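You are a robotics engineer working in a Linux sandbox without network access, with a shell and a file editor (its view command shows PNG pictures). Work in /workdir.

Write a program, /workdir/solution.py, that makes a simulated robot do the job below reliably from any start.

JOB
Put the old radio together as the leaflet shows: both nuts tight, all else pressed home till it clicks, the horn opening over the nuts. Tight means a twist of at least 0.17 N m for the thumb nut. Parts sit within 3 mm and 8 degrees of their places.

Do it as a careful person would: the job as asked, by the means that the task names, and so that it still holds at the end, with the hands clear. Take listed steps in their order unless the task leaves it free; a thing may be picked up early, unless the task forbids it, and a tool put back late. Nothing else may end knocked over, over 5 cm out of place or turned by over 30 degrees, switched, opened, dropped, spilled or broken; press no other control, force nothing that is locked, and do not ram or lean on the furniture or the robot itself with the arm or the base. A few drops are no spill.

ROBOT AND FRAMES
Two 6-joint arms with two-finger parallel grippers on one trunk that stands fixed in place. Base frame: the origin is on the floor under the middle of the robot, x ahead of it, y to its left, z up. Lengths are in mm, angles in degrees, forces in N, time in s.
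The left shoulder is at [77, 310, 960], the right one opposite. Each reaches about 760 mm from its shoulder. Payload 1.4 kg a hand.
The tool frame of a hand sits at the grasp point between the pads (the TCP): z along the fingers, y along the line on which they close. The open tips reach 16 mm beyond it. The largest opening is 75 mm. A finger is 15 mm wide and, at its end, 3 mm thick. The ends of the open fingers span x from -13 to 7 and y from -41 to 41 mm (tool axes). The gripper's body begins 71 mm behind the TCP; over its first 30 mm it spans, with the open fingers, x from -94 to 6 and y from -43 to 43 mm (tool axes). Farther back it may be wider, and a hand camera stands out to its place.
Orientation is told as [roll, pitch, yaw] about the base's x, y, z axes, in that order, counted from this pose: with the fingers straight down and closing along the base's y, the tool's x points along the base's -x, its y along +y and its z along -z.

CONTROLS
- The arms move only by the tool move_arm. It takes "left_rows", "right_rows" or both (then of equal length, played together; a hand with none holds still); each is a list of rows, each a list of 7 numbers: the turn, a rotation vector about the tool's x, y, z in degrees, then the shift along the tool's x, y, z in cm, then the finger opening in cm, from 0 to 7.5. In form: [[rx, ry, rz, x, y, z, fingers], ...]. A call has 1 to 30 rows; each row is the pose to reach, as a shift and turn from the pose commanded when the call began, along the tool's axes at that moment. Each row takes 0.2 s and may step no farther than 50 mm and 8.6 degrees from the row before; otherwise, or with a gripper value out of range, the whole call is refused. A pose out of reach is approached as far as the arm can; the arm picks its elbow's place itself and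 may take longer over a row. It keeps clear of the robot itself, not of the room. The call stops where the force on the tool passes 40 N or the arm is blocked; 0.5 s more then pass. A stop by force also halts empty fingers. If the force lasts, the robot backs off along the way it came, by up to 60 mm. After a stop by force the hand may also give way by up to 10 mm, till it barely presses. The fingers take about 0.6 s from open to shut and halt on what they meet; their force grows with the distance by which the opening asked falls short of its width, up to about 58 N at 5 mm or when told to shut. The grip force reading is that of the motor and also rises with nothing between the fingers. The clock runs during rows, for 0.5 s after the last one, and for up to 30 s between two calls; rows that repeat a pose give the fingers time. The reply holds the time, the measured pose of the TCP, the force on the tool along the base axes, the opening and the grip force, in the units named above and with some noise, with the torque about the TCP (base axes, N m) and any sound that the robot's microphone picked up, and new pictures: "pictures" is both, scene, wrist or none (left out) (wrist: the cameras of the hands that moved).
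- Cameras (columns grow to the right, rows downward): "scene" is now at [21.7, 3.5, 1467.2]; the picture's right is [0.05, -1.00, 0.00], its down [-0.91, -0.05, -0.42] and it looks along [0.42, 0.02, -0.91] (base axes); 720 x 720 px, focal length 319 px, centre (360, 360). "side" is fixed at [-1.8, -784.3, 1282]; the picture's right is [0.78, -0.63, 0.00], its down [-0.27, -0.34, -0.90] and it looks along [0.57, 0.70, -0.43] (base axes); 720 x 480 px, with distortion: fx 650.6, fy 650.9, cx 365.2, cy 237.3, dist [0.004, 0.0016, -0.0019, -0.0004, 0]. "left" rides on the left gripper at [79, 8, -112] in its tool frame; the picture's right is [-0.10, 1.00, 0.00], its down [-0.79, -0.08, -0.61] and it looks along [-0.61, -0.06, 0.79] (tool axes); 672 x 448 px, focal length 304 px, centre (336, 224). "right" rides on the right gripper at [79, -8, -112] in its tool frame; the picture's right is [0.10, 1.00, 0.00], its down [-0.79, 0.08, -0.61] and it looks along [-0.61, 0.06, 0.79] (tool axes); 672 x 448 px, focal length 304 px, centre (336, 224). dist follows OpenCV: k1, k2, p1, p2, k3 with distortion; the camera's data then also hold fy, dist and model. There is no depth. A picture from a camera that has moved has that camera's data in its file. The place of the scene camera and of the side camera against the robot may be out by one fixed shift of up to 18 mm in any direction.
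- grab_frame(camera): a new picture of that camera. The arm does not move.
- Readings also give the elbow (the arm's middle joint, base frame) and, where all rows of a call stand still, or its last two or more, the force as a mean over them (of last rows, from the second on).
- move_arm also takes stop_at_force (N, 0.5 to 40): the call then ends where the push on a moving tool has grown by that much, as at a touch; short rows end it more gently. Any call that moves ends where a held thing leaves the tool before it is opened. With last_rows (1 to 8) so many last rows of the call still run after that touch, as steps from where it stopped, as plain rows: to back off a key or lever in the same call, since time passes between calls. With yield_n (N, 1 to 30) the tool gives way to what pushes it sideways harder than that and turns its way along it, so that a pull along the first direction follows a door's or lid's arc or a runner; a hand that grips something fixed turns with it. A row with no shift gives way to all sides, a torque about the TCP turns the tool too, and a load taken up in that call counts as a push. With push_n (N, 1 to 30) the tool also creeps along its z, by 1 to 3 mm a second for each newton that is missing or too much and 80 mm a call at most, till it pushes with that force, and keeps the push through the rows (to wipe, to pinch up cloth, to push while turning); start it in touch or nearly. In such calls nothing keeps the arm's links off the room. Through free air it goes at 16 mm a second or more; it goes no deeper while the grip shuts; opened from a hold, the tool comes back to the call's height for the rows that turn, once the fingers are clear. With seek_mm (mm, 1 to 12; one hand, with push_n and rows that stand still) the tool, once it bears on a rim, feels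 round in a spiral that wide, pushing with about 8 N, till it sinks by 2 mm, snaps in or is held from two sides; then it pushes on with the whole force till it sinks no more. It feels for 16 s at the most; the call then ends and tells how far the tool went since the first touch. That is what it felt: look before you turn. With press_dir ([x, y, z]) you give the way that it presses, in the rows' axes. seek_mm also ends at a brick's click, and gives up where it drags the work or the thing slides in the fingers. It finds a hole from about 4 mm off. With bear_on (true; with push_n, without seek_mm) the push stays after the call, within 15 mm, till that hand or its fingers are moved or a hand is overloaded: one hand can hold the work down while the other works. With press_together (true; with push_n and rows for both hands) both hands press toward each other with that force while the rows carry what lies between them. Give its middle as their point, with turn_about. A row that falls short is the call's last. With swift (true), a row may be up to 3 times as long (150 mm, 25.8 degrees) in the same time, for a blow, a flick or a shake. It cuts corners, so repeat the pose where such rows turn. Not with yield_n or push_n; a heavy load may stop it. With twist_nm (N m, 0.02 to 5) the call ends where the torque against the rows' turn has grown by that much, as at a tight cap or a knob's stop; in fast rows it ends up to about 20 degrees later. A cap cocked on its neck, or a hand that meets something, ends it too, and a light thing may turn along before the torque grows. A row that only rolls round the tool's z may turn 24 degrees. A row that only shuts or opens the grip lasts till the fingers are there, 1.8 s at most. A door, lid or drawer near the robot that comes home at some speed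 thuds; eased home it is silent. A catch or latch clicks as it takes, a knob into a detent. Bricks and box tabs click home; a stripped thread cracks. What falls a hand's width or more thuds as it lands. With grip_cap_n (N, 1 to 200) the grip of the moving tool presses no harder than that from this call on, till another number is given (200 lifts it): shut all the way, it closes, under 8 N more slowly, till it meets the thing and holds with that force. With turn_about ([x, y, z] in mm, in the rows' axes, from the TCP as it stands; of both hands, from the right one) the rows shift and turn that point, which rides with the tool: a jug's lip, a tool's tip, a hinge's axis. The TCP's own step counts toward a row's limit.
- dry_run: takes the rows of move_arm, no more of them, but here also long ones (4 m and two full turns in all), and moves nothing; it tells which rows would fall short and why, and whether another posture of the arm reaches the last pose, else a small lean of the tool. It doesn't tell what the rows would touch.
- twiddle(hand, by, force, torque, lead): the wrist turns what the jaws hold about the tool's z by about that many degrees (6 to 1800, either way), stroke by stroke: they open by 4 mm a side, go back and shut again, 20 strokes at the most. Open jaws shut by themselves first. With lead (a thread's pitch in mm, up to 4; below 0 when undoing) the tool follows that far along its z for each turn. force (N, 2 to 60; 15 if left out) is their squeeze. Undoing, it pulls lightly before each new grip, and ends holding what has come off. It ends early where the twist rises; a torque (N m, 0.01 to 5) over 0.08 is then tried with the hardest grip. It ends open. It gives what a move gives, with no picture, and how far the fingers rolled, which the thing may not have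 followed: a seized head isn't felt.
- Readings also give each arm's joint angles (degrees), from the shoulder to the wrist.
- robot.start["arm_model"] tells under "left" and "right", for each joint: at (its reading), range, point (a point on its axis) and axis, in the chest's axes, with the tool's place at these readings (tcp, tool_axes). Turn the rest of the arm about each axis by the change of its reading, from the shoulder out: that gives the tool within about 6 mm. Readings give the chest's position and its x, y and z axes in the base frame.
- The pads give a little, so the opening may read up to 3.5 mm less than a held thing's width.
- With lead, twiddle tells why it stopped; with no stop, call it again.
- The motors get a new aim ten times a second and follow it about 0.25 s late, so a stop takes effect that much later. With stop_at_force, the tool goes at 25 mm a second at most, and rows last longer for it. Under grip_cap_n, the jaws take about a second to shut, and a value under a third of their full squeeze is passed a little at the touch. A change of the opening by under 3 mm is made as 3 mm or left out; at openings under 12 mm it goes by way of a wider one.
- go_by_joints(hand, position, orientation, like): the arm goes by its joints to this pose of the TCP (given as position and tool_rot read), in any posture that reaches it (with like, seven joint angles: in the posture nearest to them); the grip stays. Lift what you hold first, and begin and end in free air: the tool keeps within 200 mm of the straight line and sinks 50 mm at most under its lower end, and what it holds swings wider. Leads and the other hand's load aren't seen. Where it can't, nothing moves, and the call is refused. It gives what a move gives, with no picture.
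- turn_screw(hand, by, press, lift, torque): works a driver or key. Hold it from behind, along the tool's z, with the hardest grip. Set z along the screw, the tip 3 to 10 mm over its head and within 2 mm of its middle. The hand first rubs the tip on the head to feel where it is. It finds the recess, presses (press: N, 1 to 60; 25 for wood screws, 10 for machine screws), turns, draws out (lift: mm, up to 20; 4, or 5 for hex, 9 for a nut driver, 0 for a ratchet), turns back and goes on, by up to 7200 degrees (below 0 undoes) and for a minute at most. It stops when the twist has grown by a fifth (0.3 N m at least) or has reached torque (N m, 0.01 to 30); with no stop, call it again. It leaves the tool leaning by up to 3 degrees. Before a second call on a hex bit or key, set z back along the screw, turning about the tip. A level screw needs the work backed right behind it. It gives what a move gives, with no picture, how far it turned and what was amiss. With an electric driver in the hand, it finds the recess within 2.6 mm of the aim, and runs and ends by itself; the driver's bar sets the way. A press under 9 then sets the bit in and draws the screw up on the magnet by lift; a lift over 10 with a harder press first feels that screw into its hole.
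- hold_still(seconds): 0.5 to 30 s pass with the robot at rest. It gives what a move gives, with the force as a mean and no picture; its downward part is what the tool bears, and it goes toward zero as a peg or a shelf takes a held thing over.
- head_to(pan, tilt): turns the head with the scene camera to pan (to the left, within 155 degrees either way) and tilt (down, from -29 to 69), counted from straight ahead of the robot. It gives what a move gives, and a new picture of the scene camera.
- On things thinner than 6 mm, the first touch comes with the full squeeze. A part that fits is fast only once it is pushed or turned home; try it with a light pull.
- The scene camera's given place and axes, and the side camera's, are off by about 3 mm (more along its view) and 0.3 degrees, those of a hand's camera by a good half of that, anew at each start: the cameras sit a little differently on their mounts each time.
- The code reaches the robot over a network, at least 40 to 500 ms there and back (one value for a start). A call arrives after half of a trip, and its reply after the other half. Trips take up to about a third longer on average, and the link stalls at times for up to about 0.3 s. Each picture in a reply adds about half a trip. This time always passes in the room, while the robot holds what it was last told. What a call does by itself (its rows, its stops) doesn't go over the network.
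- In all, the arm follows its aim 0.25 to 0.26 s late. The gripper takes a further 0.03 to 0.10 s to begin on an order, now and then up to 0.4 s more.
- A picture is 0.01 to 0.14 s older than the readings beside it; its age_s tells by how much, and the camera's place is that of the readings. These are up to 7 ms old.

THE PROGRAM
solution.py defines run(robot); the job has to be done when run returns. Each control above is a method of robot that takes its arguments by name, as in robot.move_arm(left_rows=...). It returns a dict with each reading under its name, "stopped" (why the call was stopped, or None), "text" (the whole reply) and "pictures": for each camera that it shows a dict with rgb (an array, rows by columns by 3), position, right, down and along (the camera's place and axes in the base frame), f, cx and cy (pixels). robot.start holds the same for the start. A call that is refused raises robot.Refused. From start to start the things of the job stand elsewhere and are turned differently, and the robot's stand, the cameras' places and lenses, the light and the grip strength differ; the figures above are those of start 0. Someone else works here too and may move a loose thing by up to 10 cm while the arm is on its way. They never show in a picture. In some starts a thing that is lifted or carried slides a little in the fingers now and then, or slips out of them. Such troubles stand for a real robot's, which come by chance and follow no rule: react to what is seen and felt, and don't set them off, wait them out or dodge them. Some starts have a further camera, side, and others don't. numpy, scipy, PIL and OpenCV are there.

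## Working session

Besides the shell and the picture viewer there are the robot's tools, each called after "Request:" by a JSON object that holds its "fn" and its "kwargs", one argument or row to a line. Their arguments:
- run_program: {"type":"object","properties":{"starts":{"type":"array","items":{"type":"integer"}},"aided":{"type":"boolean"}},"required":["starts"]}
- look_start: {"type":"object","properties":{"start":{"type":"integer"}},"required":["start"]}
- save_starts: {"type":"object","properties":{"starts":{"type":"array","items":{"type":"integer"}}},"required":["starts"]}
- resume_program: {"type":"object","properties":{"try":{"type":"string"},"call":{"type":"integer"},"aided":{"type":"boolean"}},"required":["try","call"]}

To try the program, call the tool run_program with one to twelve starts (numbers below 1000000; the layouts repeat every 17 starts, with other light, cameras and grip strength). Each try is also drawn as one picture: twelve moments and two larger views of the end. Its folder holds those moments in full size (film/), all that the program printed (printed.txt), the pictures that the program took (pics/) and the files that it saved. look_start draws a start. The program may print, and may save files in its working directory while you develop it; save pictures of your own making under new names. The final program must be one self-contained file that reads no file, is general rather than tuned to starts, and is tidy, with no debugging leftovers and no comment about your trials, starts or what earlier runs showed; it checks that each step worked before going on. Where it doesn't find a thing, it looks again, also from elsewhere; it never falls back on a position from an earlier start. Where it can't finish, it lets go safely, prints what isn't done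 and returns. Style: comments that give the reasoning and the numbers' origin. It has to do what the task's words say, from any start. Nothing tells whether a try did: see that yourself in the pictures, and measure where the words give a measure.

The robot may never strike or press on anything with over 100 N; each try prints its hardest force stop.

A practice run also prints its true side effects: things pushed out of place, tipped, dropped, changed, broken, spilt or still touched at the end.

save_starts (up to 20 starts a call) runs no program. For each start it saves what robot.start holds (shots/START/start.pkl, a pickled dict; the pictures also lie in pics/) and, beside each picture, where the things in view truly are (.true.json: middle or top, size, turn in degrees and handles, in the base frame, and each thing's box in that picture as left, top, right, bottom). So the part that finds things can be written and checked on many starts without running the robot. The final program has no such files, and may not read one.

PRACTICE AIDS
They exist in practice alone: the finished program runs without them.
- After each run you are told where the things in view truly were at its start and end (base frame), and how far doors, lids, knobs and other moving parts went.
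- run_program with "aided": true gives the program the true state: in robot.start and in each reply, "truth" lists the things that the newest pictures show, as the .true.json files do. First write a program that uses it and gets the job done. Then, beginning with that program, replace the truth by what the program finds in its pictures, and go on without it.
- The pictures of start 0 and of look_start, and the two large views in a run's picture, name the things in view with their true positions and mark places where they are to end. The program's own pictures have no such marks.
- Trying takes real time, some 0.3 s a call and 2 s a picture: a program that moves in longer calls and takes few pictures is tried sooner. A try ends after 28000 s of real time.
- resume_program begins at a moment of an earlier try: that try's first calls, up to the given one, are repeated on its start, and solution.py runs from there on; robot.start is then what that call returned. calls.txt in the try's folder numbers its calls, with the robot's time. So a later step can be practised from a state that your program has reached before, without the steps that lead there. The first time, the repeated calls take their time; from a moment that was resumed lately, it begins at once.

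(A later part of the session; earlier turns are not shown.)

```bash
cd /workdir; grep -vE "loose|held|socket|look|calibration|errors" runs/021_start35/log.txt | cut -c1-260
```

```text
  11.1   first sight 0.77
  28.9 survey #1 cabinet [535.  -48.4 815.6] [0.  0.  0.1] []
 100.5 STATE ready call 32
 100.5 STEP 8 silver valve
 109.3 survey #16 cabinet [535.  -48.4 815.6] [0.  0.  0.1] []
 116.2 PLAN silver valve L grip 29 at [ 3.8 -0.  47.6] z [-0.94, 0.0, 0.34] cost 14.5 take 3.2 put 1.6 spare
 122.0   take silver valve [-3.2  2.3  2.5] [ 0.1 -0.  -0.3]
 123.7   at grip silver valve [-6.3 -1.7  3.6] [ 0.4 -1.1 -0.3]
 124.7   at grip silver valve [-4.8 -0.9  3.3] [ 0.1 -1.3  0.1]
 124.7   SETBACK the fingers met something
 133.2 survey #34 cabinet [535.  -48.4 815.6] [0.  0.  0.1] []
 140.3 PLAN silver valve L grip 28 at [ 3.9 -0.  48.3] z [-0.98, 0.0, 0.17] cost 16.4 take 5.1 put 1.1 spare
 143.9   take silver valve [-0.2 -0.1 -0.2] [-0.3 -1.4  1.5]
 145.6   at grip silver valve [-0.8  0.4 -0.3] [-0.1 -0.2 -0.3]
 147.1   gripped left gap 31.6 silver valve 33.00
 156.9   laid left gap 31.6 [ 7.5 -1.7 -2.3] [-0.2 -0.4 -0.1] [-0.1  0.3  0.1 -0.1  0.5 -0.4]
 162.6 PLAN silver valve L grip 13 at [-3.1  0.  51.6] z [0.77, -0.0, -0.64] cost 3.7 take 0.8 put 2.9 final
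 168.0   take silver valve [-1.1  0.5  2.5] [-0.5  0.5  0.7]
 169.8   at grip silver valve [ 0.8 -0.5 -0.2] [-0.  -0.3  0. ]
 170.7   gripped left gap 31.5 silver valve 33.00
 181.2   slid [-1.1 -0.1 -2.4] [0.6 2.5 0.3]
 182.0   line up left gap 31.5 [-2.   0.5  8.2] [0.8 2.3 0. ] [0.8 0.3 2.7] [-0.2  0.1  0.6]
 187.4   line up left gap 31.5 [-0.6  3.5 -3.8] [0.3 0.4 0. ] [-0.5 -2.6  2.7] [-0.3  0.2  0.5]
 192.2   line up left gap 31.5 [-1.4  0.2  0.9] [0.  0.2 0. ] [-0.5 -2.5  2.6] [-0.3  0.2  0.5]
 192.2   lined up: tilt 52 eye [-133.5   41.4   75.5] gap 31.5
 192.3 STATE lined8 call 70
 196.7     dip [0. 0.] -> [ 1.9 -0.7 -5.3] turn [-0.2 -0.6  0.2] F [-5.0, 4.5, 3.8] T [0.03, 0.07, 0.0] lag [ 0.   0.3  0.3  0.2 -0.2 -0.2] 
 198.8     light [0. 0.] -> [ 2.  -0.2 -8. ] turn [ 0.2 -0.3  0.1] F [2.8, -2.4, 3.1] T [0.04, 0.07, 0.04] lag [ 0.1  0.6  0.1  2.1 -0.8 -0.1] 
 200.8   seen [ 2.2 -0.8 -6.4]
 203.3     push (5,) -> [-0.8  0.   0.8] turn [ 0.4 -0.2  0.1] F [-1.5, 0.8, 9.5] T [0.01, 0.07, -0.04] lag [ 0.2  0.8  0.2  4.3 -1.3 -0.1] 
 205.1     push (7,) -> [-0.1  1.6 -0.6] turn [ 0.4 -0.1  0.1] F [-5.3, 4.1, 9.3] T [0.02, -0.07, 0.01] lag [ 0.1  0.8  0.7  5.8 -1.4 -0.1] 
 207.6     push (9,) -> [-2.1  1.4 -2.4] turn [ 0.6  0.  -0.1] F [-3.5, 3.8, 10.5] T [-0.04, -0.09, -0.06] lag [ 0.2  1.1  0.4  7.7 -1.7 -0.2] 
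 209.3     push (11,) -> [-2.   3.2 -3.9] turn [0.8 0.3 0.1] F [1.0, -1.4, 13.4] T [0.06, 0.01, -0.03] lag [ 0.1  1.2  0.7  9.1 -2.1 -0.1] 
 211.3     push (13,) -> [-3.4  2.1 -5. ] turn [ 0.9  0.4 -0.2] F [-2.5, 2.1, 16.1] T [-0.01, -0.1, -0.04] lag [ 0.1  1.5  0.5 11.1 -2.2 -0.3] 
 213.7     push (15,) -> [-3.9  3.  -6. ] turn [ 1.1  0.6 -0.2] F [-0.5, 0.1, 17.8] T [-0.01, -0.11, -0.03] lag [ 0.1  1.7  0.7 12.4 -2.5 -0.3] 
 215.9     push (17,) -> [-4.8  5.  -9. ] turn [ 1.4  1.1 -0.2] F [1.2, -3.1, 18.7] T [0.02, -0.13, -0.02] lag [-0.   1.8  0.9 13.6 -2.7 -0.2] 
 218.5     push (19,) -> [ -6.6   3.8 -13. ] turn [ 1.4  1.8 -0.2] F [-0.2, -1.1, 18.4] T [-0.05, -0.16, -0.02] lag [-0.   1.7  1.2 14.8 -2.7  0.1] snap
 224.5     push (0,) -> [ 0.8 -0.1 -1.2] turn [-0.1  0.1  0.3] F [-6.2, 5.8, -2.8] T [-0.01, -0.13, 0.1] lag [-0.  -0.3  0.4 -0.1 -0.1  0.3] snap
 230.0    seated #83 0.47 [576.7 -96.3 805. ] z [0.08, 0.0, 1.0]
 230.0 FITTED silver valve rel [ 0.8 -0.4 -2.3] [-0.9  4.6 -0. ] truth [([577.0, -85.0, 836.0], 169.0, 0)]
 230.0 STATE done8 call 86
 230.0 RESULT 8 True
 230.0 STEP 10 blue coil
 240.4 survey #84 cabinet [535.  -48.4 815.6] [0.  0.  0.1] []
 265.5 PLAN blue coil L grip 225 at [-12.    1.4  49.3] z [0.94, -0.22, 0.26] cost 23.8 take 10.3 put 3.0 spare
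 271.6   take blue coil [-0.2 -2.2 -1.1] [0.1 0.4 0.3]
 273.9   at grip blue coil [ 0.6  0.5 -0.9] [-0.4  0.  -0.1]
 275.6   gripped left gap 48.9 blue coil 51
 284.1   SETBACK the arm was stopped on its way
 291.7 survey #149 cabinet [535.  -48.4 815.6] [0.  0.  0.1] []
 299.5 PLAN blue coil L grip 174 at [-9.4  0.  58.7] z [0.87, -0.0, -0.5] cost 4.3 take 2.0 put 2.2 final
 304.8   take blue coil [-1.1  4.  -3.1] [ 0.2 -0.3 -0.5]
 306.1   at grip blue coil [-1.2 -0.8  2.1] [ 0.  -0.   0.1]
 307.0   at grip blue coil [-1.2  1.3  1.7] [-0.2 -0.1 -0. ]
 308.4   gripped left gap 49.7 blue coil 51
 320.7   line up left gap 49.7 [-2.3 -2.7  9.8] [-0.7  1.8  0.4] [ 2.  -0.2 -2.2] [ 0.2 -0.3 -0.1]
 326.3   line up left gap 49.7 [-0.3 -0.8 -1.5] [-0.2 -0.7 -0.2] [ 1.8 -0.3 -1.7] [ 0.4 -0.2 -0.1]
 326.3   lined up: tilt 62 eye [  5.2 147.1  57.3] gap 49.7
 326.3 STATE lined10 call 116
 330.2     dip [0. 0.] -> [-0.8 -0.9 -6.8] turn [-0.2 -0.1  0.2] F [-0.3, 1.2, 2.1] T [-0.02, 0.04, -0.04] lag [ 0.1  0.7 -0.5  0.7  0.3  0.5] 
 331.6     light [0. 0.] -> [ -0.4   0.2 -11.5] turn [0.3 0.  0.3] F [-7.2, 1.1, 2.4] T [0.08, -0.02, -0.07] lag [-0.   0.4 -0.   1.   1.3  0.3] 
 333.8   seen [ -0.1  -1.1 -10.2]
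 336.1     push (5,) -> [ 0.5  1.6 -0.9] turn [ 0.6 -0.1  0.5] F [2.4, 0.0, 5.9] T [0.01, 0.04, 0.04] lag [ 0.1  0.8 -0.2  2.2  2.5  0.4] 
 337.6     push (7,) -> [-0.1  1.6 -1.7] turn [1.  0.4 0.4] F [-0.6, -0.5, 7.8] T [-0.03, 0.03, 0.05] lag [0.1 0.5 0.9 1.7 3.6 0.2] 
 339.3     push (9,) -> [ 0.1  2.5 -2.5] turn [1.  0.2 0.4] F [-3.2, 0.2, 9.9] T [-0.09, -0.01, 0.02] lag [0.  0.6 0.8 2.7 4.9 0.1] 
 341.2     push (11,) -> [-1.1  1.6 -2.9] turn [1.1 0.2 0.3] F [-2.8, -0.6, 10.3] T [-0.11, -0.06, 0.01] lag [ 0.1  0.7  1.1  3.1  6.1 -0.1] 
 342.7     push (13,) -> [-1.5  2.5 -4.3] turn [1.3 0.3 0.5] F [4.2, -1.6, 13.0] T [-0.03, 0.29, -0.28] lag [0.2 1.  0.8 4.2 7.2 0.2] snap
 345.9     push (0,) -> [0.8 0.4 0.2] turn [ 0.5 -0.2  0.3] F [-2.1, -1.7, -1.4] T [-0.11, 0.17, 0.01] lag [ 0.1  0.2 -0.1  0.3 -0.6  0.4] snap
 349.5    seated #197 0.75 [493.   42.4 802.2] z [-0.0, 0.01, 1.0]
 349.5 FITTED blue coil rel [ 1.  -0.5 -0.1] [-0.1 -0.5  0.3] truth [([493.0, 52.0, 831.0], -89.0, 0)]
 349.5 STATE done10 call 129
 349.5 RESULT 10 True
 349.5 STEP 11 horn
 357.6 survey #198 cabinet [535.  -48.4 815.6] [0.  0.  0.1] []
 369.0 PLAN horn R grip 392 at [-28.2   0.  148.2] z [-0.64, -0.0, -0.77] cost 5.8 take 1.4 put 4.5 final
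 374.3   take horn [-2.8  0.2  2.2] [0.6 0.1 0.3]
 375.7   at grip horn [ 3.7 -1.   2. ] [-0.1  0.5 -0.5]
 376.8   at grip horn [0.7 0.1 0.5] [-0.1 -0.   0.1]
 377.7   gripped right gap 22.0 horn 22.50
 385.4   posts 110 10.69 [[-3.5593696982974734, 312.49207160694766, 183.7155221414655], [-158.98339399357803, 238.5703047404399, 179.7233027214113]] [0.7 1. ] [1.7 1.6]
 397.2    horn #243 0.79 [ 570.9 -170.3  829.4] z [0.01, 0.01, 1.0]
 397.2    horn #244 0.75 [ 570.9 -170.3  829.4] z [0.01, 0.01, 1.0]
 397.3    horn #245 0.97 [ 571.  -170.4  829.1] z [0.01, 0.01, 1.0]
 397.3    horn #246 0.89 [ 571.  -170.4  829.1] z [0.01, 0.01, 1.0]
 397.3   line up right gap 22.0 [ 4.2  0.1 10.4] [ 0.6 -0.4 -0. ] [0. 0. 0.] [-0.  -0.  -0.1]
 407.9    horn #249 0.70 [ 572.7 -171.   817.5] z [0.0, 0.01, 1.0]
 407.9    horn #250 0.73 [ 572.7 -171.   817.5] z [0.0, 0.01, 1.0]
 408.0    horn #251 0.84 [ 572.9 -171.3  816.8] z [0.0, 0.01, 1.0]
 408.0    horn #252 0.53 [ 572.9 -171.3  816.8] z [0.0, 0.01, 1.0]
 408.0   line up right gap 22.0 [ 2.2  1.  -1.8] [ 0.7 -0.1 -0. ] [0. 0. 0.] [-0.  -0.  -0.7]
 408.0   lined up: tilt 40 eye [-100.3   -9.9  196.2] gap 22.0
 408.0 STATE lined11 call 151
 411.6     dip [0. 0.] -> [-0.3  0.1 -9.3] turn [ 0.1 -0.1  0.3] F [-2.9, -1.5, -3.2] T [0.02, -0.05, -0.03] lag [ 0.   0.2 -0.3  0.3 -0.1  0.1] 
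 413.3     light [0. 0.] -> [ -1.5   0.9 -11.4] turn [0.1 0.2 0.4] F [1.6, 1.2, 3.5] T [-0.06, 0.19, -0.01] lag [ 0.   0.2  0.4  1.9 -0.1  0.2] 
 421.5    horn #255 0.69 [ 574.9 -170.9  806.1] z [0.0, -0.01, 1.0]
 421.5    horn #256 0.65 [ 574.9 -170.9  806.1] z [0.0, -0.01, 1.0]
 421.6    horn #257 0.00 [ 572.6 -167.4  808.3] z [0.0, -0.01, 1.0]
 421.6    horn #258 0.87 [ 572.6 -167.4  808.3] z [0.0, -0.01, 1.0]
 421.6   seen [-2.5  2.9 -7.3]
 425.7     push (5, [([581.0, -162.0, 894.0], -89.0, 0)], array([2.1, 2. , 3.1])) -> [1.9 1.8 1.6] turn [ 0.2 -0.4  0.8] F [-3.6, -1.8, 5.6] T [0.0, -0.06, 0.08] lag [0.  0.8 0.2 4.9 0.2 0.6] 
 427.9     push (7, [([581.0, -162.0, 894.0], -89.0, 0)], array([1.5, 1.5, 3. ])) -> [1.1 1.4 1. ] turn [ 0.3 -0.6  0.7] F [4.5, 0.9, 10.0] T [-0.03, 0.18, 0.07] lag [-0.   0.9  0.3  6.7  0.5  0.4] 
 430.1     push (9, [([580.0, -162.0, 894.0], -89.0, 0)], array([ 1.1, -0. ,  2.2])) -> [ 0.   0.1 -0.1] turn [ 0.4 -0.5  0.7] F [3.5, 0.7, 10.6] T [-0.15, 0.15, -0.04] lag [0.1 1.1 0.3 8.5 0.7 0.4] 
 432.4     push (11, [([580.0, -162.0, 894.0], -89.0, 0)], array([0.5, 1.2, 1.6])) -> [-1.3  1.1 -1. ] turn [ 0.4 -0.4  0.9] F [-0.7, -1.5, 9.8] T [-0.12, -0.09, -0.04] lag [-0.   1.1  0.5 10.2  0.9  0.5] 
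 434.7     push (13, [([580.0, -162.0, 894.0], -89.0, 0)], array([0.6, 0.8, 1.4])) -> [-1.9  0.7 -1.6] turn [ 0.4 -0.3  0.8] F [-0.7, -0.3, 11.9] T [-0.11, -0.08, -0.01] lag [-0.   1.2  0.8 11.8  1.3  0.4] 
 437.1     push (15, [([580.0, -162.0, 894.0], -89.0, 0)], array([ 0.6, -0.3,  1.2])) -> [-3.  -0.3 -2.1] turn [ 0.4 -0.1  0.8] F [3.5, 1.6, 15.3] T [-0.11, 0.04, -0.05] lag [ 0.1  1.3  1.1 13.3  1.5  0.4] 
 439.4     push (17, [([580.0, -163.0, 894.0], -89.0, 1)], array([-1.3,  0.3, -1.2])) -> [-6.   0.3 -4.6] turn [0.5 0.2 0.8] F [6.5, 1.8, 16.1] T [-0.07, -0.01, 0.0] lag [ 0.1  1.6  0.6 15.4  1.7  0.3] 
 441.7     push (19, [([580.0, -163.0, 894.0], -89.0, 1)], array([-1.5,  0.4, -1.9])) -> [-8.2  0.6 -5.3] turn [0.6 0.8 1. ] F [6.3, 1.2, 19.4] T [-0.02, -0.14, 0.04] lag [ 0.1  1.7  1.  16.6  1.7  0.3] 
 443.9     push (21, [([579.0, -163.0, 894.0], -89.0, 1)], array([-2.4,  1. , -2.3])) -> [-11.    1.3  -5.8] turn [0.7 1.4 0.9] F [6.8, 0.9, 20.4] T [-0.02, -0.13, 0.04] lag [ 0.1  1.9  1.3 18.   2.   0.1] 
 446.4     push (23, [([579.0, -163.0, 893.0], -89.0, 1)], array([-2.8,  0.6, -4.8])) -> [-13.7   0.9  -8.1] turn [0.8 2.1 1. ] F [4.7, 0.6, 21.6] T [-0.11, -0.02, -0.05] lag [ 0.1  2.   1.2 19.7  2.2  0.1] 
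 449.2     push (25, [([579.0, -163.0, 894.0], -90.0, 1)], array([-3.3,  0.8, -8.5])) -> [-17.5   1.2 -11.3] turn [0.9 3.2 1. ] F [4.0, -0.3, 21.5] T [-0.09, -0.13, -0.07] lag [ 0.1  1.9  1.6 21.1  2.4 -0.2] 
 451.2   call 179 STOPPED stopped in row 4 (right hand): the arm was blocked; the commanded pose is now the measured one
 455.0     push (0, [([581.0, -161.0, 894.0], -90.0, 0)], array([-0.2,  2.3,  2.2])) -> [-0.1  4.   2.1] turn [ 0.8 -0.   0.4] F [0.0, -1.3, 5.9] T [0.14, 0.05, 0.06] lag [ 0.1  0.2  0.1 -0.1 -0.9 -0.1] 
 462.8    horn #261 0.65 [ 575.3 -171.5  806.3] z [0.01, 0.01, 1.0]
 462.8    horn #262 0.67 [ 575.3 -171.5  806.3] z [0.01, 0.01, 1.0]
 462.9    horn #263 0.88 [ 571.6 -166.1  809.2] z [0.01, 0.01, 1.0]
 462.9    horn #264 0.00 [ 571.6 -166.1  809.2] z [0.01, 0.01, 1.0]
 462.9   seen [-3.5  4.3 -6.4]
 474.1    horn #267 0.65 [ 575.3 -171.2  807.9] z [-0.04, -0.01, 1.0]
 474.1    horn #268 0.68 [ 575.3 -171.2  807.9] z [-0.04, -0.01, 1.0]
 474.2    horn #269 0.00 [ 574.1 -169.4  808.6] z [-0.04, -0.01, 1.0]
 474.2    horn #270 0.77 [ 574.1 -169.4  808.6] z [-0.04, -0.01, 1.0]
 474.2   line up right gap 22.0 [ -0.2   0.9 -10.8] [-0.8  2.4 -0. ] [0. 0. 0.] [-0.  -0.  -0.8]
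 487.4    horn #273 0.69 [ 574.7 -170.9  808.6] z [-0.05, 0.0, 1.0]
 487.4    horn #274 0.67 [ 574.7 -170.9  808.6] z [-0.05, 0.0, 1.0]
 487.5    horn #275 0.79 [ 574.  -169.8  808.9] z [-0.05, 0.0, 1.0]
 487.5    horn #276 0.00 [ 574.  -169.8  808.9] z [-0.05, 0.0, 1.0]
 487.5   line up right gap 22.1 [  0.4   0.6 -10. ] [-0.   2.7 -0. ] [0. 0. 0.] [-0.  -0.  -1.4]
 499.6    horn #279 0.72 [ 574.6 -170.8  813.2] z [-0.01, -0.0, 1.0]
 499.6    horn #280 0.68 [ 574.6 -170.8  813.2] z [-0.01, -0.0, 1.0]
 499.6    horn #281 0.00 [ 574.  -170.   813.5] z [-0.01, -0.0, 1.0]
 499.6    horn #282 0.87 [ 574.  -170.   813.5] z [-0.01, -0.0, 1.0]
 499.6   line up right gap 22.1 [ 1.1 -0.3 -5.2] [-0.2  0.6 -0. ] [0. 0. 0.] [-0.  -0.  -0.9]
 499.6   lined up: tilt 30 eye [-93.3 -12.  213.8] gap 22.1
 505.5     dip [1.7 0. ] -> [ 6.1  0.6 -2.3] turn [ 0.2 -0.8  0.4] F [7.5, 2.1, 4.7] T [-0.08, 0.18, 0.0] lag [ 0.1 -0.4  1.8 -0.7 -0.   0.3] 
 507.6     light [1.7 0. ] -> [ 7.3  1.3 -3.8] turn [ 0.1 -0.4  0.4] F [-8.3, -1.4, 0.7] T [-0.07, 0.0, 0.01] lag [-0.   0.7  0.   1.7  0.1  0.3] 
 516.3    horn #285 0.69 [ 571.  -172.2  816.3] z [0.07, 0.01, 1.0]
 516.3    horn #286 0.68 [ 571.  -172.2  816.3] z [0.07, 0.01, 1.0]
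 516.4    horn #287 0.88 [ 571.  -172.2  815.8] z [0.07, 0.01, 1.0]
 516.5    horn #288 0.57 [ 571.  -172.2  815.8] z [0.07, 0.01, 1.0]
 516.5   seen [-4.2 -1.9  0.2]
 528.0    horn #291 0.71 [ 569.  -172.2  817.8] z [0.02, 0.01, 1.0]
 528.0    horn #292 0.72 [ 569.  -172.2  817.8] z [0.02, 0.01, 1.0]
 528.1    horn #293 0.77 [ 568.9 -172.2  817.5] z [0.02, 0.01, 1.0]
 528.1    horn #294 0.87 [ 568.9 -172.2  817.5] z [0.02, 0.01, 1.0]
 528.1   line up right gap 22.0 [ 6.2  1.9 -1.1] [ 0.6 -1.1 -0. ] [0. 0. 0.] [-0.  -0.  -1.1]
 539.1    horn #297 0.66 [ 573.6 -169.1  818. ] z [0.01, -0.01, 1.0]
 539.1    horn #298 0.64 [ 573.6 -169.1  818. ] z [0.01, -0.01, 1.0]
 539.2    horn #299 0.81 [ 573.8 -169.4  817.1] z [0.01, -0.01, 1.0]
 539.2    horn #300 0.47 [ 573.8 -169.4  817.1] z [0.01, -0.01, 1.0]
 539.2   line up right gap 22.0 [ 1.3 -1.  -1.5] [-0.6 -0.4 -0. ] [0. 0. 0.] [-0.  -0.  -0.5]
 539.2   lined up: tilt 34 eye [-94.6 -12.8 209.7] gap 22.0
 543.1     dip [-1.7  0. ] -> [-0.5 -0.9 -6.8] turn [ 0.1 -0.1 -0. ] F [5.8, 1.6, -0.1] T [-0.01, -0.05, -0.03] lag [ 0.  -0.4  0.9 -0.5  0.2 -0.1] 
 544.6     light [-1.7  0. ] -> [ -1.8  -0.1 -11.1] turn [ 0.1  0.2 -0.1] F [2.5, 1.0, 1.2] T [0.0, 0.05, 0.03] lag [-0.   0.3  0.2  1.6  0.3 -0.2] 
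 552.4    horn #303 0.66 [ 575.2 -171.3  806.3] z [-0.01, -0.0, 1.0]
 552.4    horn #304 0.68 [ 575.2 -171.3  806.3] z [-0.01, -0.0, 1.0]
 552.5    horn #305 0.00 [ 572.2 -166.9  809.1] z [-0.01, -0.0, 1.0]
 552.5    horn #306 0.89 [ 572.2 -166.9  809.1] z [-0.01, -0.0, 1.0]
 552.5   seen [-3.   3.5 -6.5]
 564.7    horn #309 0.66 [ 576.8 -171.1  816.6] z [0.01, -0.0, 1.0]
 564.7    horn #310 0.72 [ 576.8 -171.1  816.6] z [0.01, -0.0, 1.0]
 564.8    horn #311 0.85 [ 576.5 -170.6  815.8] z [0.01, -0.0, 1.0]
 564.8    horn #312 0.20 [ 576.5 -170.6  815.8] z [0.01, -0.0, 1.0]
 564.8   line up right gap 22.0 [-1.4  0.3 -2.8] [-0.2 -0.3 -0. ] [0. 0. 0.] [-0.  -0.  -1.1]
 564.8   lined up: tilt 34 eye [-91.7 -13.9 208.3] gap 22.0
 569.2     dip [0.9 1.5] -> [-1.1  1.5 -8.9] turn [ 0.1  0.2 -0.1] F [-1.1, 0.2, -3.2] T [0.08, 0.0, -0.02] lag [ 0.  -0.2  0.2 -0.4  0.1 -0.3] 
 570.8     light [0.9 1.5] -> [ -0.9   1.4 -11.3] turn [ 0.1 -0.1  0.1] F [0.7, 0.9, 0.4] T [0.05, -0.11, -0.02] lag [ 0.1  0.5 -0.2  2.2  0.1  0.1] 
 578.7    horn #315 0.71 [ 574.8 -171.   806.2] z [0.0, -0.0, 1.0]
 578.8    horn #316 0.66 [ 574.8 -171.   806.2] z [0.0, -0.0, 1.0]
 578.8    horn #317 0.00 [ 572.3 -167.2  808.6] z [0.0, -0.0, 1.0]
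 578.8    horn #318 0.87 [ 572.3 -167.2  808.6] z [0.0, -0.0, 1.0]
 578.8   seen [-2.9  3.2 -7.1]
 582.8     push (5, [([581.0, -162.0, 894.0], -90.0, 0)], array([2.3, 0.5, 3.2])) -> [2.1 0.7 1.9] turn [ 0.3 -0.4  0.7] F [5.1, 0.8, 8.4] T [-0.08, 0.19, 0.06] lag [0.2 0.8 0.2 4.3 0.1 0.7] 
 585.2     push (7, [([580.0, -162.0, 894.0], -90.0, 0)], array([1.3, 1.8, 2.6])) -> [1.  2.  0.9] turn [ 0.4 -0.6  0.8] F [4.5, 1.3, 10.4] T [-0.1, 0.18, 0.03] lag [0.1 1.  0.  6.1 0.4 0.6] 
 587.8     push (9, [([581.0, -162.0, 894.0], -90.0, 0)], array([1. , 0.7, 2. ])) -> [-0.2  1.1  0.1] turn [ 0.5 -0.4  0.7] F [4.7, 2.3, 12.0] T [-0.11, 0.03, 0.01] lag [0.1 1.  0.4 7.4 0.5 0.5] 
 590.3     push (11, [([580.0, -162.0, 894.0], -90.0, 0)], array([0.6, 1.3, 2. ])) -> [-1.6  1.4 -0.2] turn [ 0.4 -0.2  0.8] F [-0.5, 0.2, 8.7] T [-0.09, -0.02, 0.06] lag [0.  0.9 1.1 8.5 0.9 0.5] 
 592.7     push (13, [([580.0, -162.0, 894.0], -90.0, 0)], array([0.3, 1.4, 1.5])) -> [-2.6  1.6 -0.9] turn [ 0.5 -0.1  0.8] F [-0.3, 0.1, 10.1] T [-0.12, -0.06, 0.02] lag [-0.   1.   1.3 10.   1.1  0.4] 
 595.0     push (15, [([580.0, -163.0, 894.0], -90.0, 1)], array([-0.1, -0.8,  0.3])) -> [-3.4 -0.1 -2.4] turn [ 0.6 -0.1  0.6] F [4.5, 0.5, 16.2] T [-0.15, 0.1, -0.01] lag [ 0.2  1.5  0.6 12.2  1.3  0.3] 
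 597.4     push (17, [([580.0, -163.0, 894.0], -90.0, 1)], array([-1.4,  0.7, -1. ])) -> [-6.1  1.1 -3.8] turn [0.6 0.3 0.8] F [4.3, 1.0, 14.6] T [-0.05, -0.07, -0.01] lag [ 0.1  1.7  0.6 13.4  1.6  0.4] 
 599.9     push (19, [([579.0, -163.0, 894.0], -90.0, 1)], array([-1.6,  0.1, -2. ])) -> [-8.4  0.9 -4.6] turn [0.7 1.  0.6] F [0.9, -0.3, 16.0] T [-0.08, -0.17, -0.01] lag [ 0.1  1.5  1.3 14.3  1.7  0.1] 
 602.5     push (21, [([579.0, -163.0, 894.0], -90.0, 1)], array([-2.7,  0.4, -3. ])) -> [-11.3   1.3  -5.6] turn [0.8 1.5 0.8] F [3.0, 0.1, 18.5] T [-0.12, -0.01, -0.01] lag [ 0.2  1.9  1.1 16.   1.8  0.2] 
 605.0     push (23, [([579.0, -163.0, 893.0], -90.0, 1)], array([-1.7,  0.5, -3.6])) -> [-12.    1.4  -6.2] turn [0.9 2.  0.7] F [3.6, 0.6, 21.7] T [-0.2, -0.01, -0.09] lag [ 0.2  1.9  1.6 17.3  2.1  0.1] 
 607.7     push (25, [([579.0, -163.0, 893.0], -90.0, 1)], array([-2. ,  1.1, -6.6])) -> [-14.9   1.7  -8.9] turn [0.8 2.8 0.8] F [3.1, 0.3, 21.0] T [-0.19, -0.16, -0.04] lag [ 0.1  1.7  2.1 18.6  2.5  0.1] 
 610.1     push (27, [([578.0, -164.0, 894.0], -90.0, 2)], array([-4.1,  0.7, -8.6])) -> [-19.9   1.7 -10.3] turn [1.  3.8 0.7] F [2.8, 0.7, 21.5] T [-0.06, -0.22, -0.01] lag [ 0.1  1.9  2.1 20.1  2.5 -0.3] 
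 612.4   call 249 STOPPED stopped in row 4 (right hand): the arm was blocked; the commanded pose is now the measured one
 616.2     push (0, [([580.0, -161.0, 895.0], -90.0, 0)], array([-0.6,  3.1,  1.4])) -> [-1.8  4.5  1.7] turn [0.7 0.5 0.4] F [-4.2, -1.3, 3.5] T [0.16, -0.12, 0.09] lag [-0.  -0.4  1.2 -1.  -0.9 -0.1] 
 624.5    horn #321 0.71 [ 575.  -171.2  806. ] z [0.01, 0.01, 1.0]
 624.5    horn #322 0.64 [ 575.  -171.2  806. ] z [0.01, 0.01, 1.0]
 624.6    horn #323 0.90 [ 571.9 -166.6  808.8] z [0.01, 0.01, 1.0]
 624.6    horn #324 0.00 [ 571.9 -166.6  808.8] z [0.01, 0.01, 1.0]
 624.6   seen [-3.2  3.7 -6.9]
 636.9    horn #327 0.72 [ 575.2 -171.1  807.6] z [-0.04, -0.01, 1.0]
 636.9    horn #328 0.67 [ 575.2 -171.1  807.6] z [-0.04, -0.01, 1.0]
 637.0    horn #329 0.00 [ 573.5 -168.8  808.9] z [-0.04, -0.01, 1.0]
 637.0    horn #330 0.77 [ 573.5 -168.8  808.9] z [-0.04, -0.01, 1.0]
 637.0   line up right gap 22.0 [ -0.    0.8 -11. ] [-0.5  2.1 -0. ] [0. 0. 0.] [-0.  -0.  -1.1]
 650.8    horn #333 0.65 [ 575.  -171.   808.8] z [-0.06, -0.0, 1.0]
 650.9    horn #334 0.65 [ 575.  -171.   808.8] z [-0.06, -0.0, 1.0]
 650.9    horn #335 0.76 [ 574.4 -170.1  808.9] z [-0.06, -0.0, 1.0]
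 650.9    horn #336 0.00 [ 574.4 -170.1  808.9] z [-0.06, -0.0, 1.0]
 650.9   line up right gap 22.1 [ 0.1  0.7 -9.9] [-0.2  3.5 -0. ] [0. 0. 0.] [-0.  -0.  -1.3]
 650.9   SETBACK the way is out of reach
 656.2   slid [-44.2 -13.1  -1.3] [-4.7 16.6  0.9]
 670.3   laid right gap 22.1 [-3.5 -4.6 -0.7] [-0.4  0.2 -0.1] [-0.2  0.   0.6 -0.7  0.2  0. ]
 679.5 survey #340 cabinet [535.  -48.4 815.6] [0.  0.  0.1] []
 688.3 PLAN horn R grip 347 at [-28.3  -0.1 148.7] z [-0.51, -0.17, -0.85] cost 8.1 take 3.5 put 3.9 final
 692.7   take horn [-1.3 -0.1 -2.8] [-0.2 -0.5 -0.1]
 694.1   at grip horn [-2.2 -1.3 -1.6] [ 0.3 -0.8  0.1]
 694.9   at grip horn [-0.2 -0.5  0.3] [0.  0.2 0.1]
 696.2   gripped right gap 22.8 horn 22.50
 703.8   posts 153 9.14 [[-159.13536891875162, 262.3534446847432, 199.43490714905363], [-241.89093658141525, 171.18614177067127, 201.0596443019748]] [1. 1.] [1.6 1.7]
 714.6    horn #375 0.74 [ 571.6 -167.4  831.5] z [0.01, -0.02, 1.0]
 714.6    horn #376 0.74 [ 571.6 -167.4  831.5] z [0.01, -0.02, 1.0]
 714.7    horn #377 0.94 [ 571.4 -167.1  831.4] z [0.01, -0.02, 1.0]
 714.7    horn #378 0.94 [ 571.4 -167.1  831.4] z [0.01, -0.02, 1.0]
 714.7   line up right gap 22.7 [ 3.6 -3.3 12.8] [-0.9 -0.3  0.1] [0. 0. 0.] [0. 0. 2.]
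 724.9    horn #381 0.78 [ 572.4 -168.4  819.9] z [0.02, -0.01, 1.0]
 725.0    horn #382 0.58 [ 572.4 -168.4  819.9] z [0.02, -0.01, 1.0]
 725.1    horn #383 0.83 [ 572.  -167.8  819.9] z [0.02, -0.01, 1.0]
 725.1    horn #384 0.83 [ 572.  -167.8  819.9] z [0.02, -0.01, 1.0]
 725.1   line up right gap 22.7 [ 3.1 -2.6  1.3] [-0.5 -0.9  0. ] [0. 0. 0.] [0.  0.  0.9]
 735.0    horn #387 0.66 [ 572.7 -169.7  816.8] z [0.01, -0.01, 1.0]
 735.1    horn #388 0.68 [ 572.7 -169.7  816.8] z [0.01, -0.01, 1.0]
 735.1    horn #389 0.86 [ 572.2 -169.   816.7] z [0.01, -0.01, 1.0]
 735.2    horn #390 0.75 [ 572.2 -169.   816.7] z [0.01, -0.01, 1.0]
 735.2   line up right gap 22.5 [ 2.8 -1.4 -1.9] [-0.5 -0.4  0.3] [0. 0. 0.] [0. 0. 2.]
 735.2   lined up: tilt 33 eye [-94.  -11.7 211.8] gap 22.5
 735.2 STATE lined11 call 297
 739.1     dip [0. 0.] -> [-0.3 -0.9 -8.9] turn [ 0.1 -0.1 -0.2] F [6.2, 1.7, 0.4] T [0.01, 0.03, -0.03] lag [ 0.   0.1 -0.4  0.2  0.3 -0.3] 
 740.9     light [0. 0.] -> [ -1.2  -0.7 -10.8] turn [-0.1  0.2 -0.1] F [1.2, 0.8, 2.3] T [-0.04, 0.05, -0.02] lag [-0.1  0.1  0.8  1.3  0.1 -0.2] 
 748.0    horn #393 0.76 [ 575.1 -171.8  806.2] z [0.01, -0.0, 1.0]
 748.0    horn #394 0.59 [ 575.1 -171.8  806.2] z [0.01, -0.0, 1.0]
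 748.1    horn #395 0.93 [ 573.8 -170.4  806.7] z [0.01, -0.0, 1.0]
 748.2    horn #396 0.84 [ 573.8 -170.4  806.7] z [0.01, -0.0, 1.0]
 748.2   seen [-1.3 -0.  -8.9]
 752.6     push (5, [([580.0, -164.0, 895.0], -88.0, 1)], array([2. , 0.2, 1.7])) -> [1.4 0.1 0.6] turn [-0.1 -0.2 -0.6] F [6.5, 0.6, 9.8] T [-0.24, 0.38, -0.05] lag [-0.   0.6  0.4  4.   0.4 -0.7] 
 755.4     push (7, [([580.0, -163.0, 894.0], -88.0, 1)], array([1.9, 0.4, 0.9])) -> [ 0.8 -0.1 -0.5] turn [-0.2 -0.2 -0.6] F [5.7, 0.6, 10.4] T [-0.21, 0.4, -0.03] lag [-0.1  0.4  0.9  5.2  0.4 -0.8] 
 757.8     push (9, [([580.0, -163.0, 895.0], -88.0, 1)], array([ 0.1, -0.4,  0.7])) -> [-1.9 -1.2 -0.9] turn [-0.3  0.  -0.6] F [-2.2, -1.0, 6.3] T [-0.11, 0.0, 0.0] lag [-0.   0.6  1.2  6.4  0.3 -0.9] 
 760.3     push (11, [([580.0, -164.0, 894.0], -88.0, 1)], array([-0.3, -0.3,  0.1])) -> [-2.4 -1.4 -2. ] turn [-0.3 -0.2 -0.4] F [-0.2, -1.0, 8.0] T [-0.12, 0.04, -0.01] lag [-0.   1.   0.7  8.7  0.2 -0.8] 
 762.8     push (13, [([579.0, -164.0, 894.0], -88.0, 1)], array([-0.7, -0.1, -0.5])) -> [-3.2 -1.3 -2.9] turn [-0.3 -0.2 -0.4] F [6.5, 0.6, 13.7] T [-0.16, 0.09, -0.01] lag [-0.   1.2  0.5 10.4  0.1 -0.9] 
 765.4     push (15, [([579.0, -164.0, 894.0], -88.0, 1)], array([-0.9,  0.2, -1. ])) -> [-3.8 -1.6 -3.7] turn [-0.5 -0.2 -0.4] F [5.4, 1.3, 15.0] T [-0.16, -0.01, 0.03] lag [-0.1  1.4  0.6 11.9  0.2 -1. ] 
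 768.0     push (17, [([579.0, -164.0, 894.0], -88.0, 1)], array([-1.6, -0.2, -2.1])) -> [-5.6 -2.4 -4.9] turn [-0.6  0.1 -0.2] F [6.5, 0.5, 14.3] T [-0.04, -0.13, -0.01] lag [-0.1  1.6  0.6 13.3  0.  -1. ] 
 771.0     push (19, [([579.0, -164.0, 894.0], -88.0, 1)], array([-1. , -1.8, -3.5])) -> [-6.8 -4.4 -6.3] turn [-0.7  0.6 -0.2] F [2.2, 1.2, 14.6] T [-0.09, -0.29, -0.01] lag [ 0.1  1.3  1.5 14.2 -0.2 -1. ] 
 773.9     push (21, [([579.0, -164.0, 894.0], -88.0, 2)], array([-2.1, -1.2, -4.1])) -> [-9.4 -4.4 -7. ] turn [-0.9  1.  -0.1] F [1.2, 0.3, 16.8] T [-0.09, -0.23, 0.01] lag [ 0.1  1.4  1.7 15.8 -0.1 -1. ] 
 776.8     push (23, [([578.0, -165.0, 894.0], -89.0, 2)], array([-2.5, -1.5, -4.7])) -> [-10.5  -5.3  -7.9] turn [-1.   1.1 -0.1] F [8.0, 1.0, 21.8] T [-0.13, -0.07, 0.01] lag [ 0.1  2.   1.1 17.9 -0.1 -1.1] 
 779.8     push (25, [([579.0, -164.0, 894.0], -89.0, 2)], array([-1.9, -1.3, -5. ])) -> [-11.2  -5.7  -8.3] turn [-1.2  1.5 -0.1] F [7.6, 0.6, 22.5] T [-0.13, -0.14, 0.01] lag [ 0.1  2.1  1.4 19.1 -0.3 -1.1] 
 782.9     push (27, [([578.0, -165.0, 894.0], -90.0, 2)], array([-3.6, -2.3, -8.3])) -> [-15.4  -8.  -11.2] turn [-1.8  2.3 -0.2] F [9.2, 1.9, 22.9] T [-0.12, -0.17, -0.01] lag [ 0.1  2.3  1.3 20.5 -0.1 -1.2] 
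 785.9     push (29, [([578.0, -165.0, 894.0], -90.0, 2)], array([ -4.1,  -1.6, -10.6])) -> [-18.7  -8.6 -13.1] turn [-2.2  3.2 -0.1] F [5.9, 0.6, 23.5] T [-0.11, -0.27, 0.05] lag [ 0.   2.3  1.6 22.  -0.1 -1.4] 
 787.0   call 329 STOPPED stopped in row 1 (right hand): the arm was blocked; the commanded pose is now the measured one
 791.0     push (0, [([584.0, -166.0, 896.0], -89.0, 3)], array([ 5.3, -4. , -0.2])) -> [ 8.4 -6.7 -0.8] turn [-1.2 -1.4 -0.3] F [-0.8, -0.9, 3.7] T [-0.32, -0.17, 0.02] lag [ 0.   0.1 -0.5  1.5  1.4  0.6] 
 798.3    horn #399 0.64 [ 574.9 -171.5  807.5] z [0.04, -0.03, 1.0]
 798.3    horn #400 0.80 [ 574.9 -171.5  807.5] z [0.04, -0.03, 1.0]
 798.4    horn #401 0.77 [ 574.1 -170.6  807.7] z [0.04, -0.03, 1.0]
 798.4    horn #402 0.95 [ 574.1 -170.6  807.7] z [0.04, -0.03, 1.0]
 798.4   seen [-1.  -0.2 -7.9]
 802.6   SETBACK it did not click
 804.1 PLAN horn R grip 191 at [ 0.   0.2 46.8] z [-0.0, -0.77, -0.64] cost 4.2 take 0.0 put 0.0 final
 810.6   take horn [-3.6 -0.8  1.4] [0.3 0.1 0.3]
 812.6   at grip horn [-9.2  2.3  4.3] [-0.6 -2.1 -0.5]
 812.6   SETBACK the fingers met something
 821.3 survey #404 cabinet [535.  -48.4 815.6] [0.  0.  0.1] ['horn']
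 854.7 survey #483 cabinet [535.  -48.4 815.6] [0.  0.  0.1] ['horn']
 862.4 survey #484 cabinet [535.  -48.4 815.6] [0.  0.  0.1] ['horn']
 924.1   SETBACK it is not to be found
 924.1 RESULT 11 False
 931.6 survey #566 cabinet [535.  -48.4 815.6] [0.  0.  0.1] ['horn']
```

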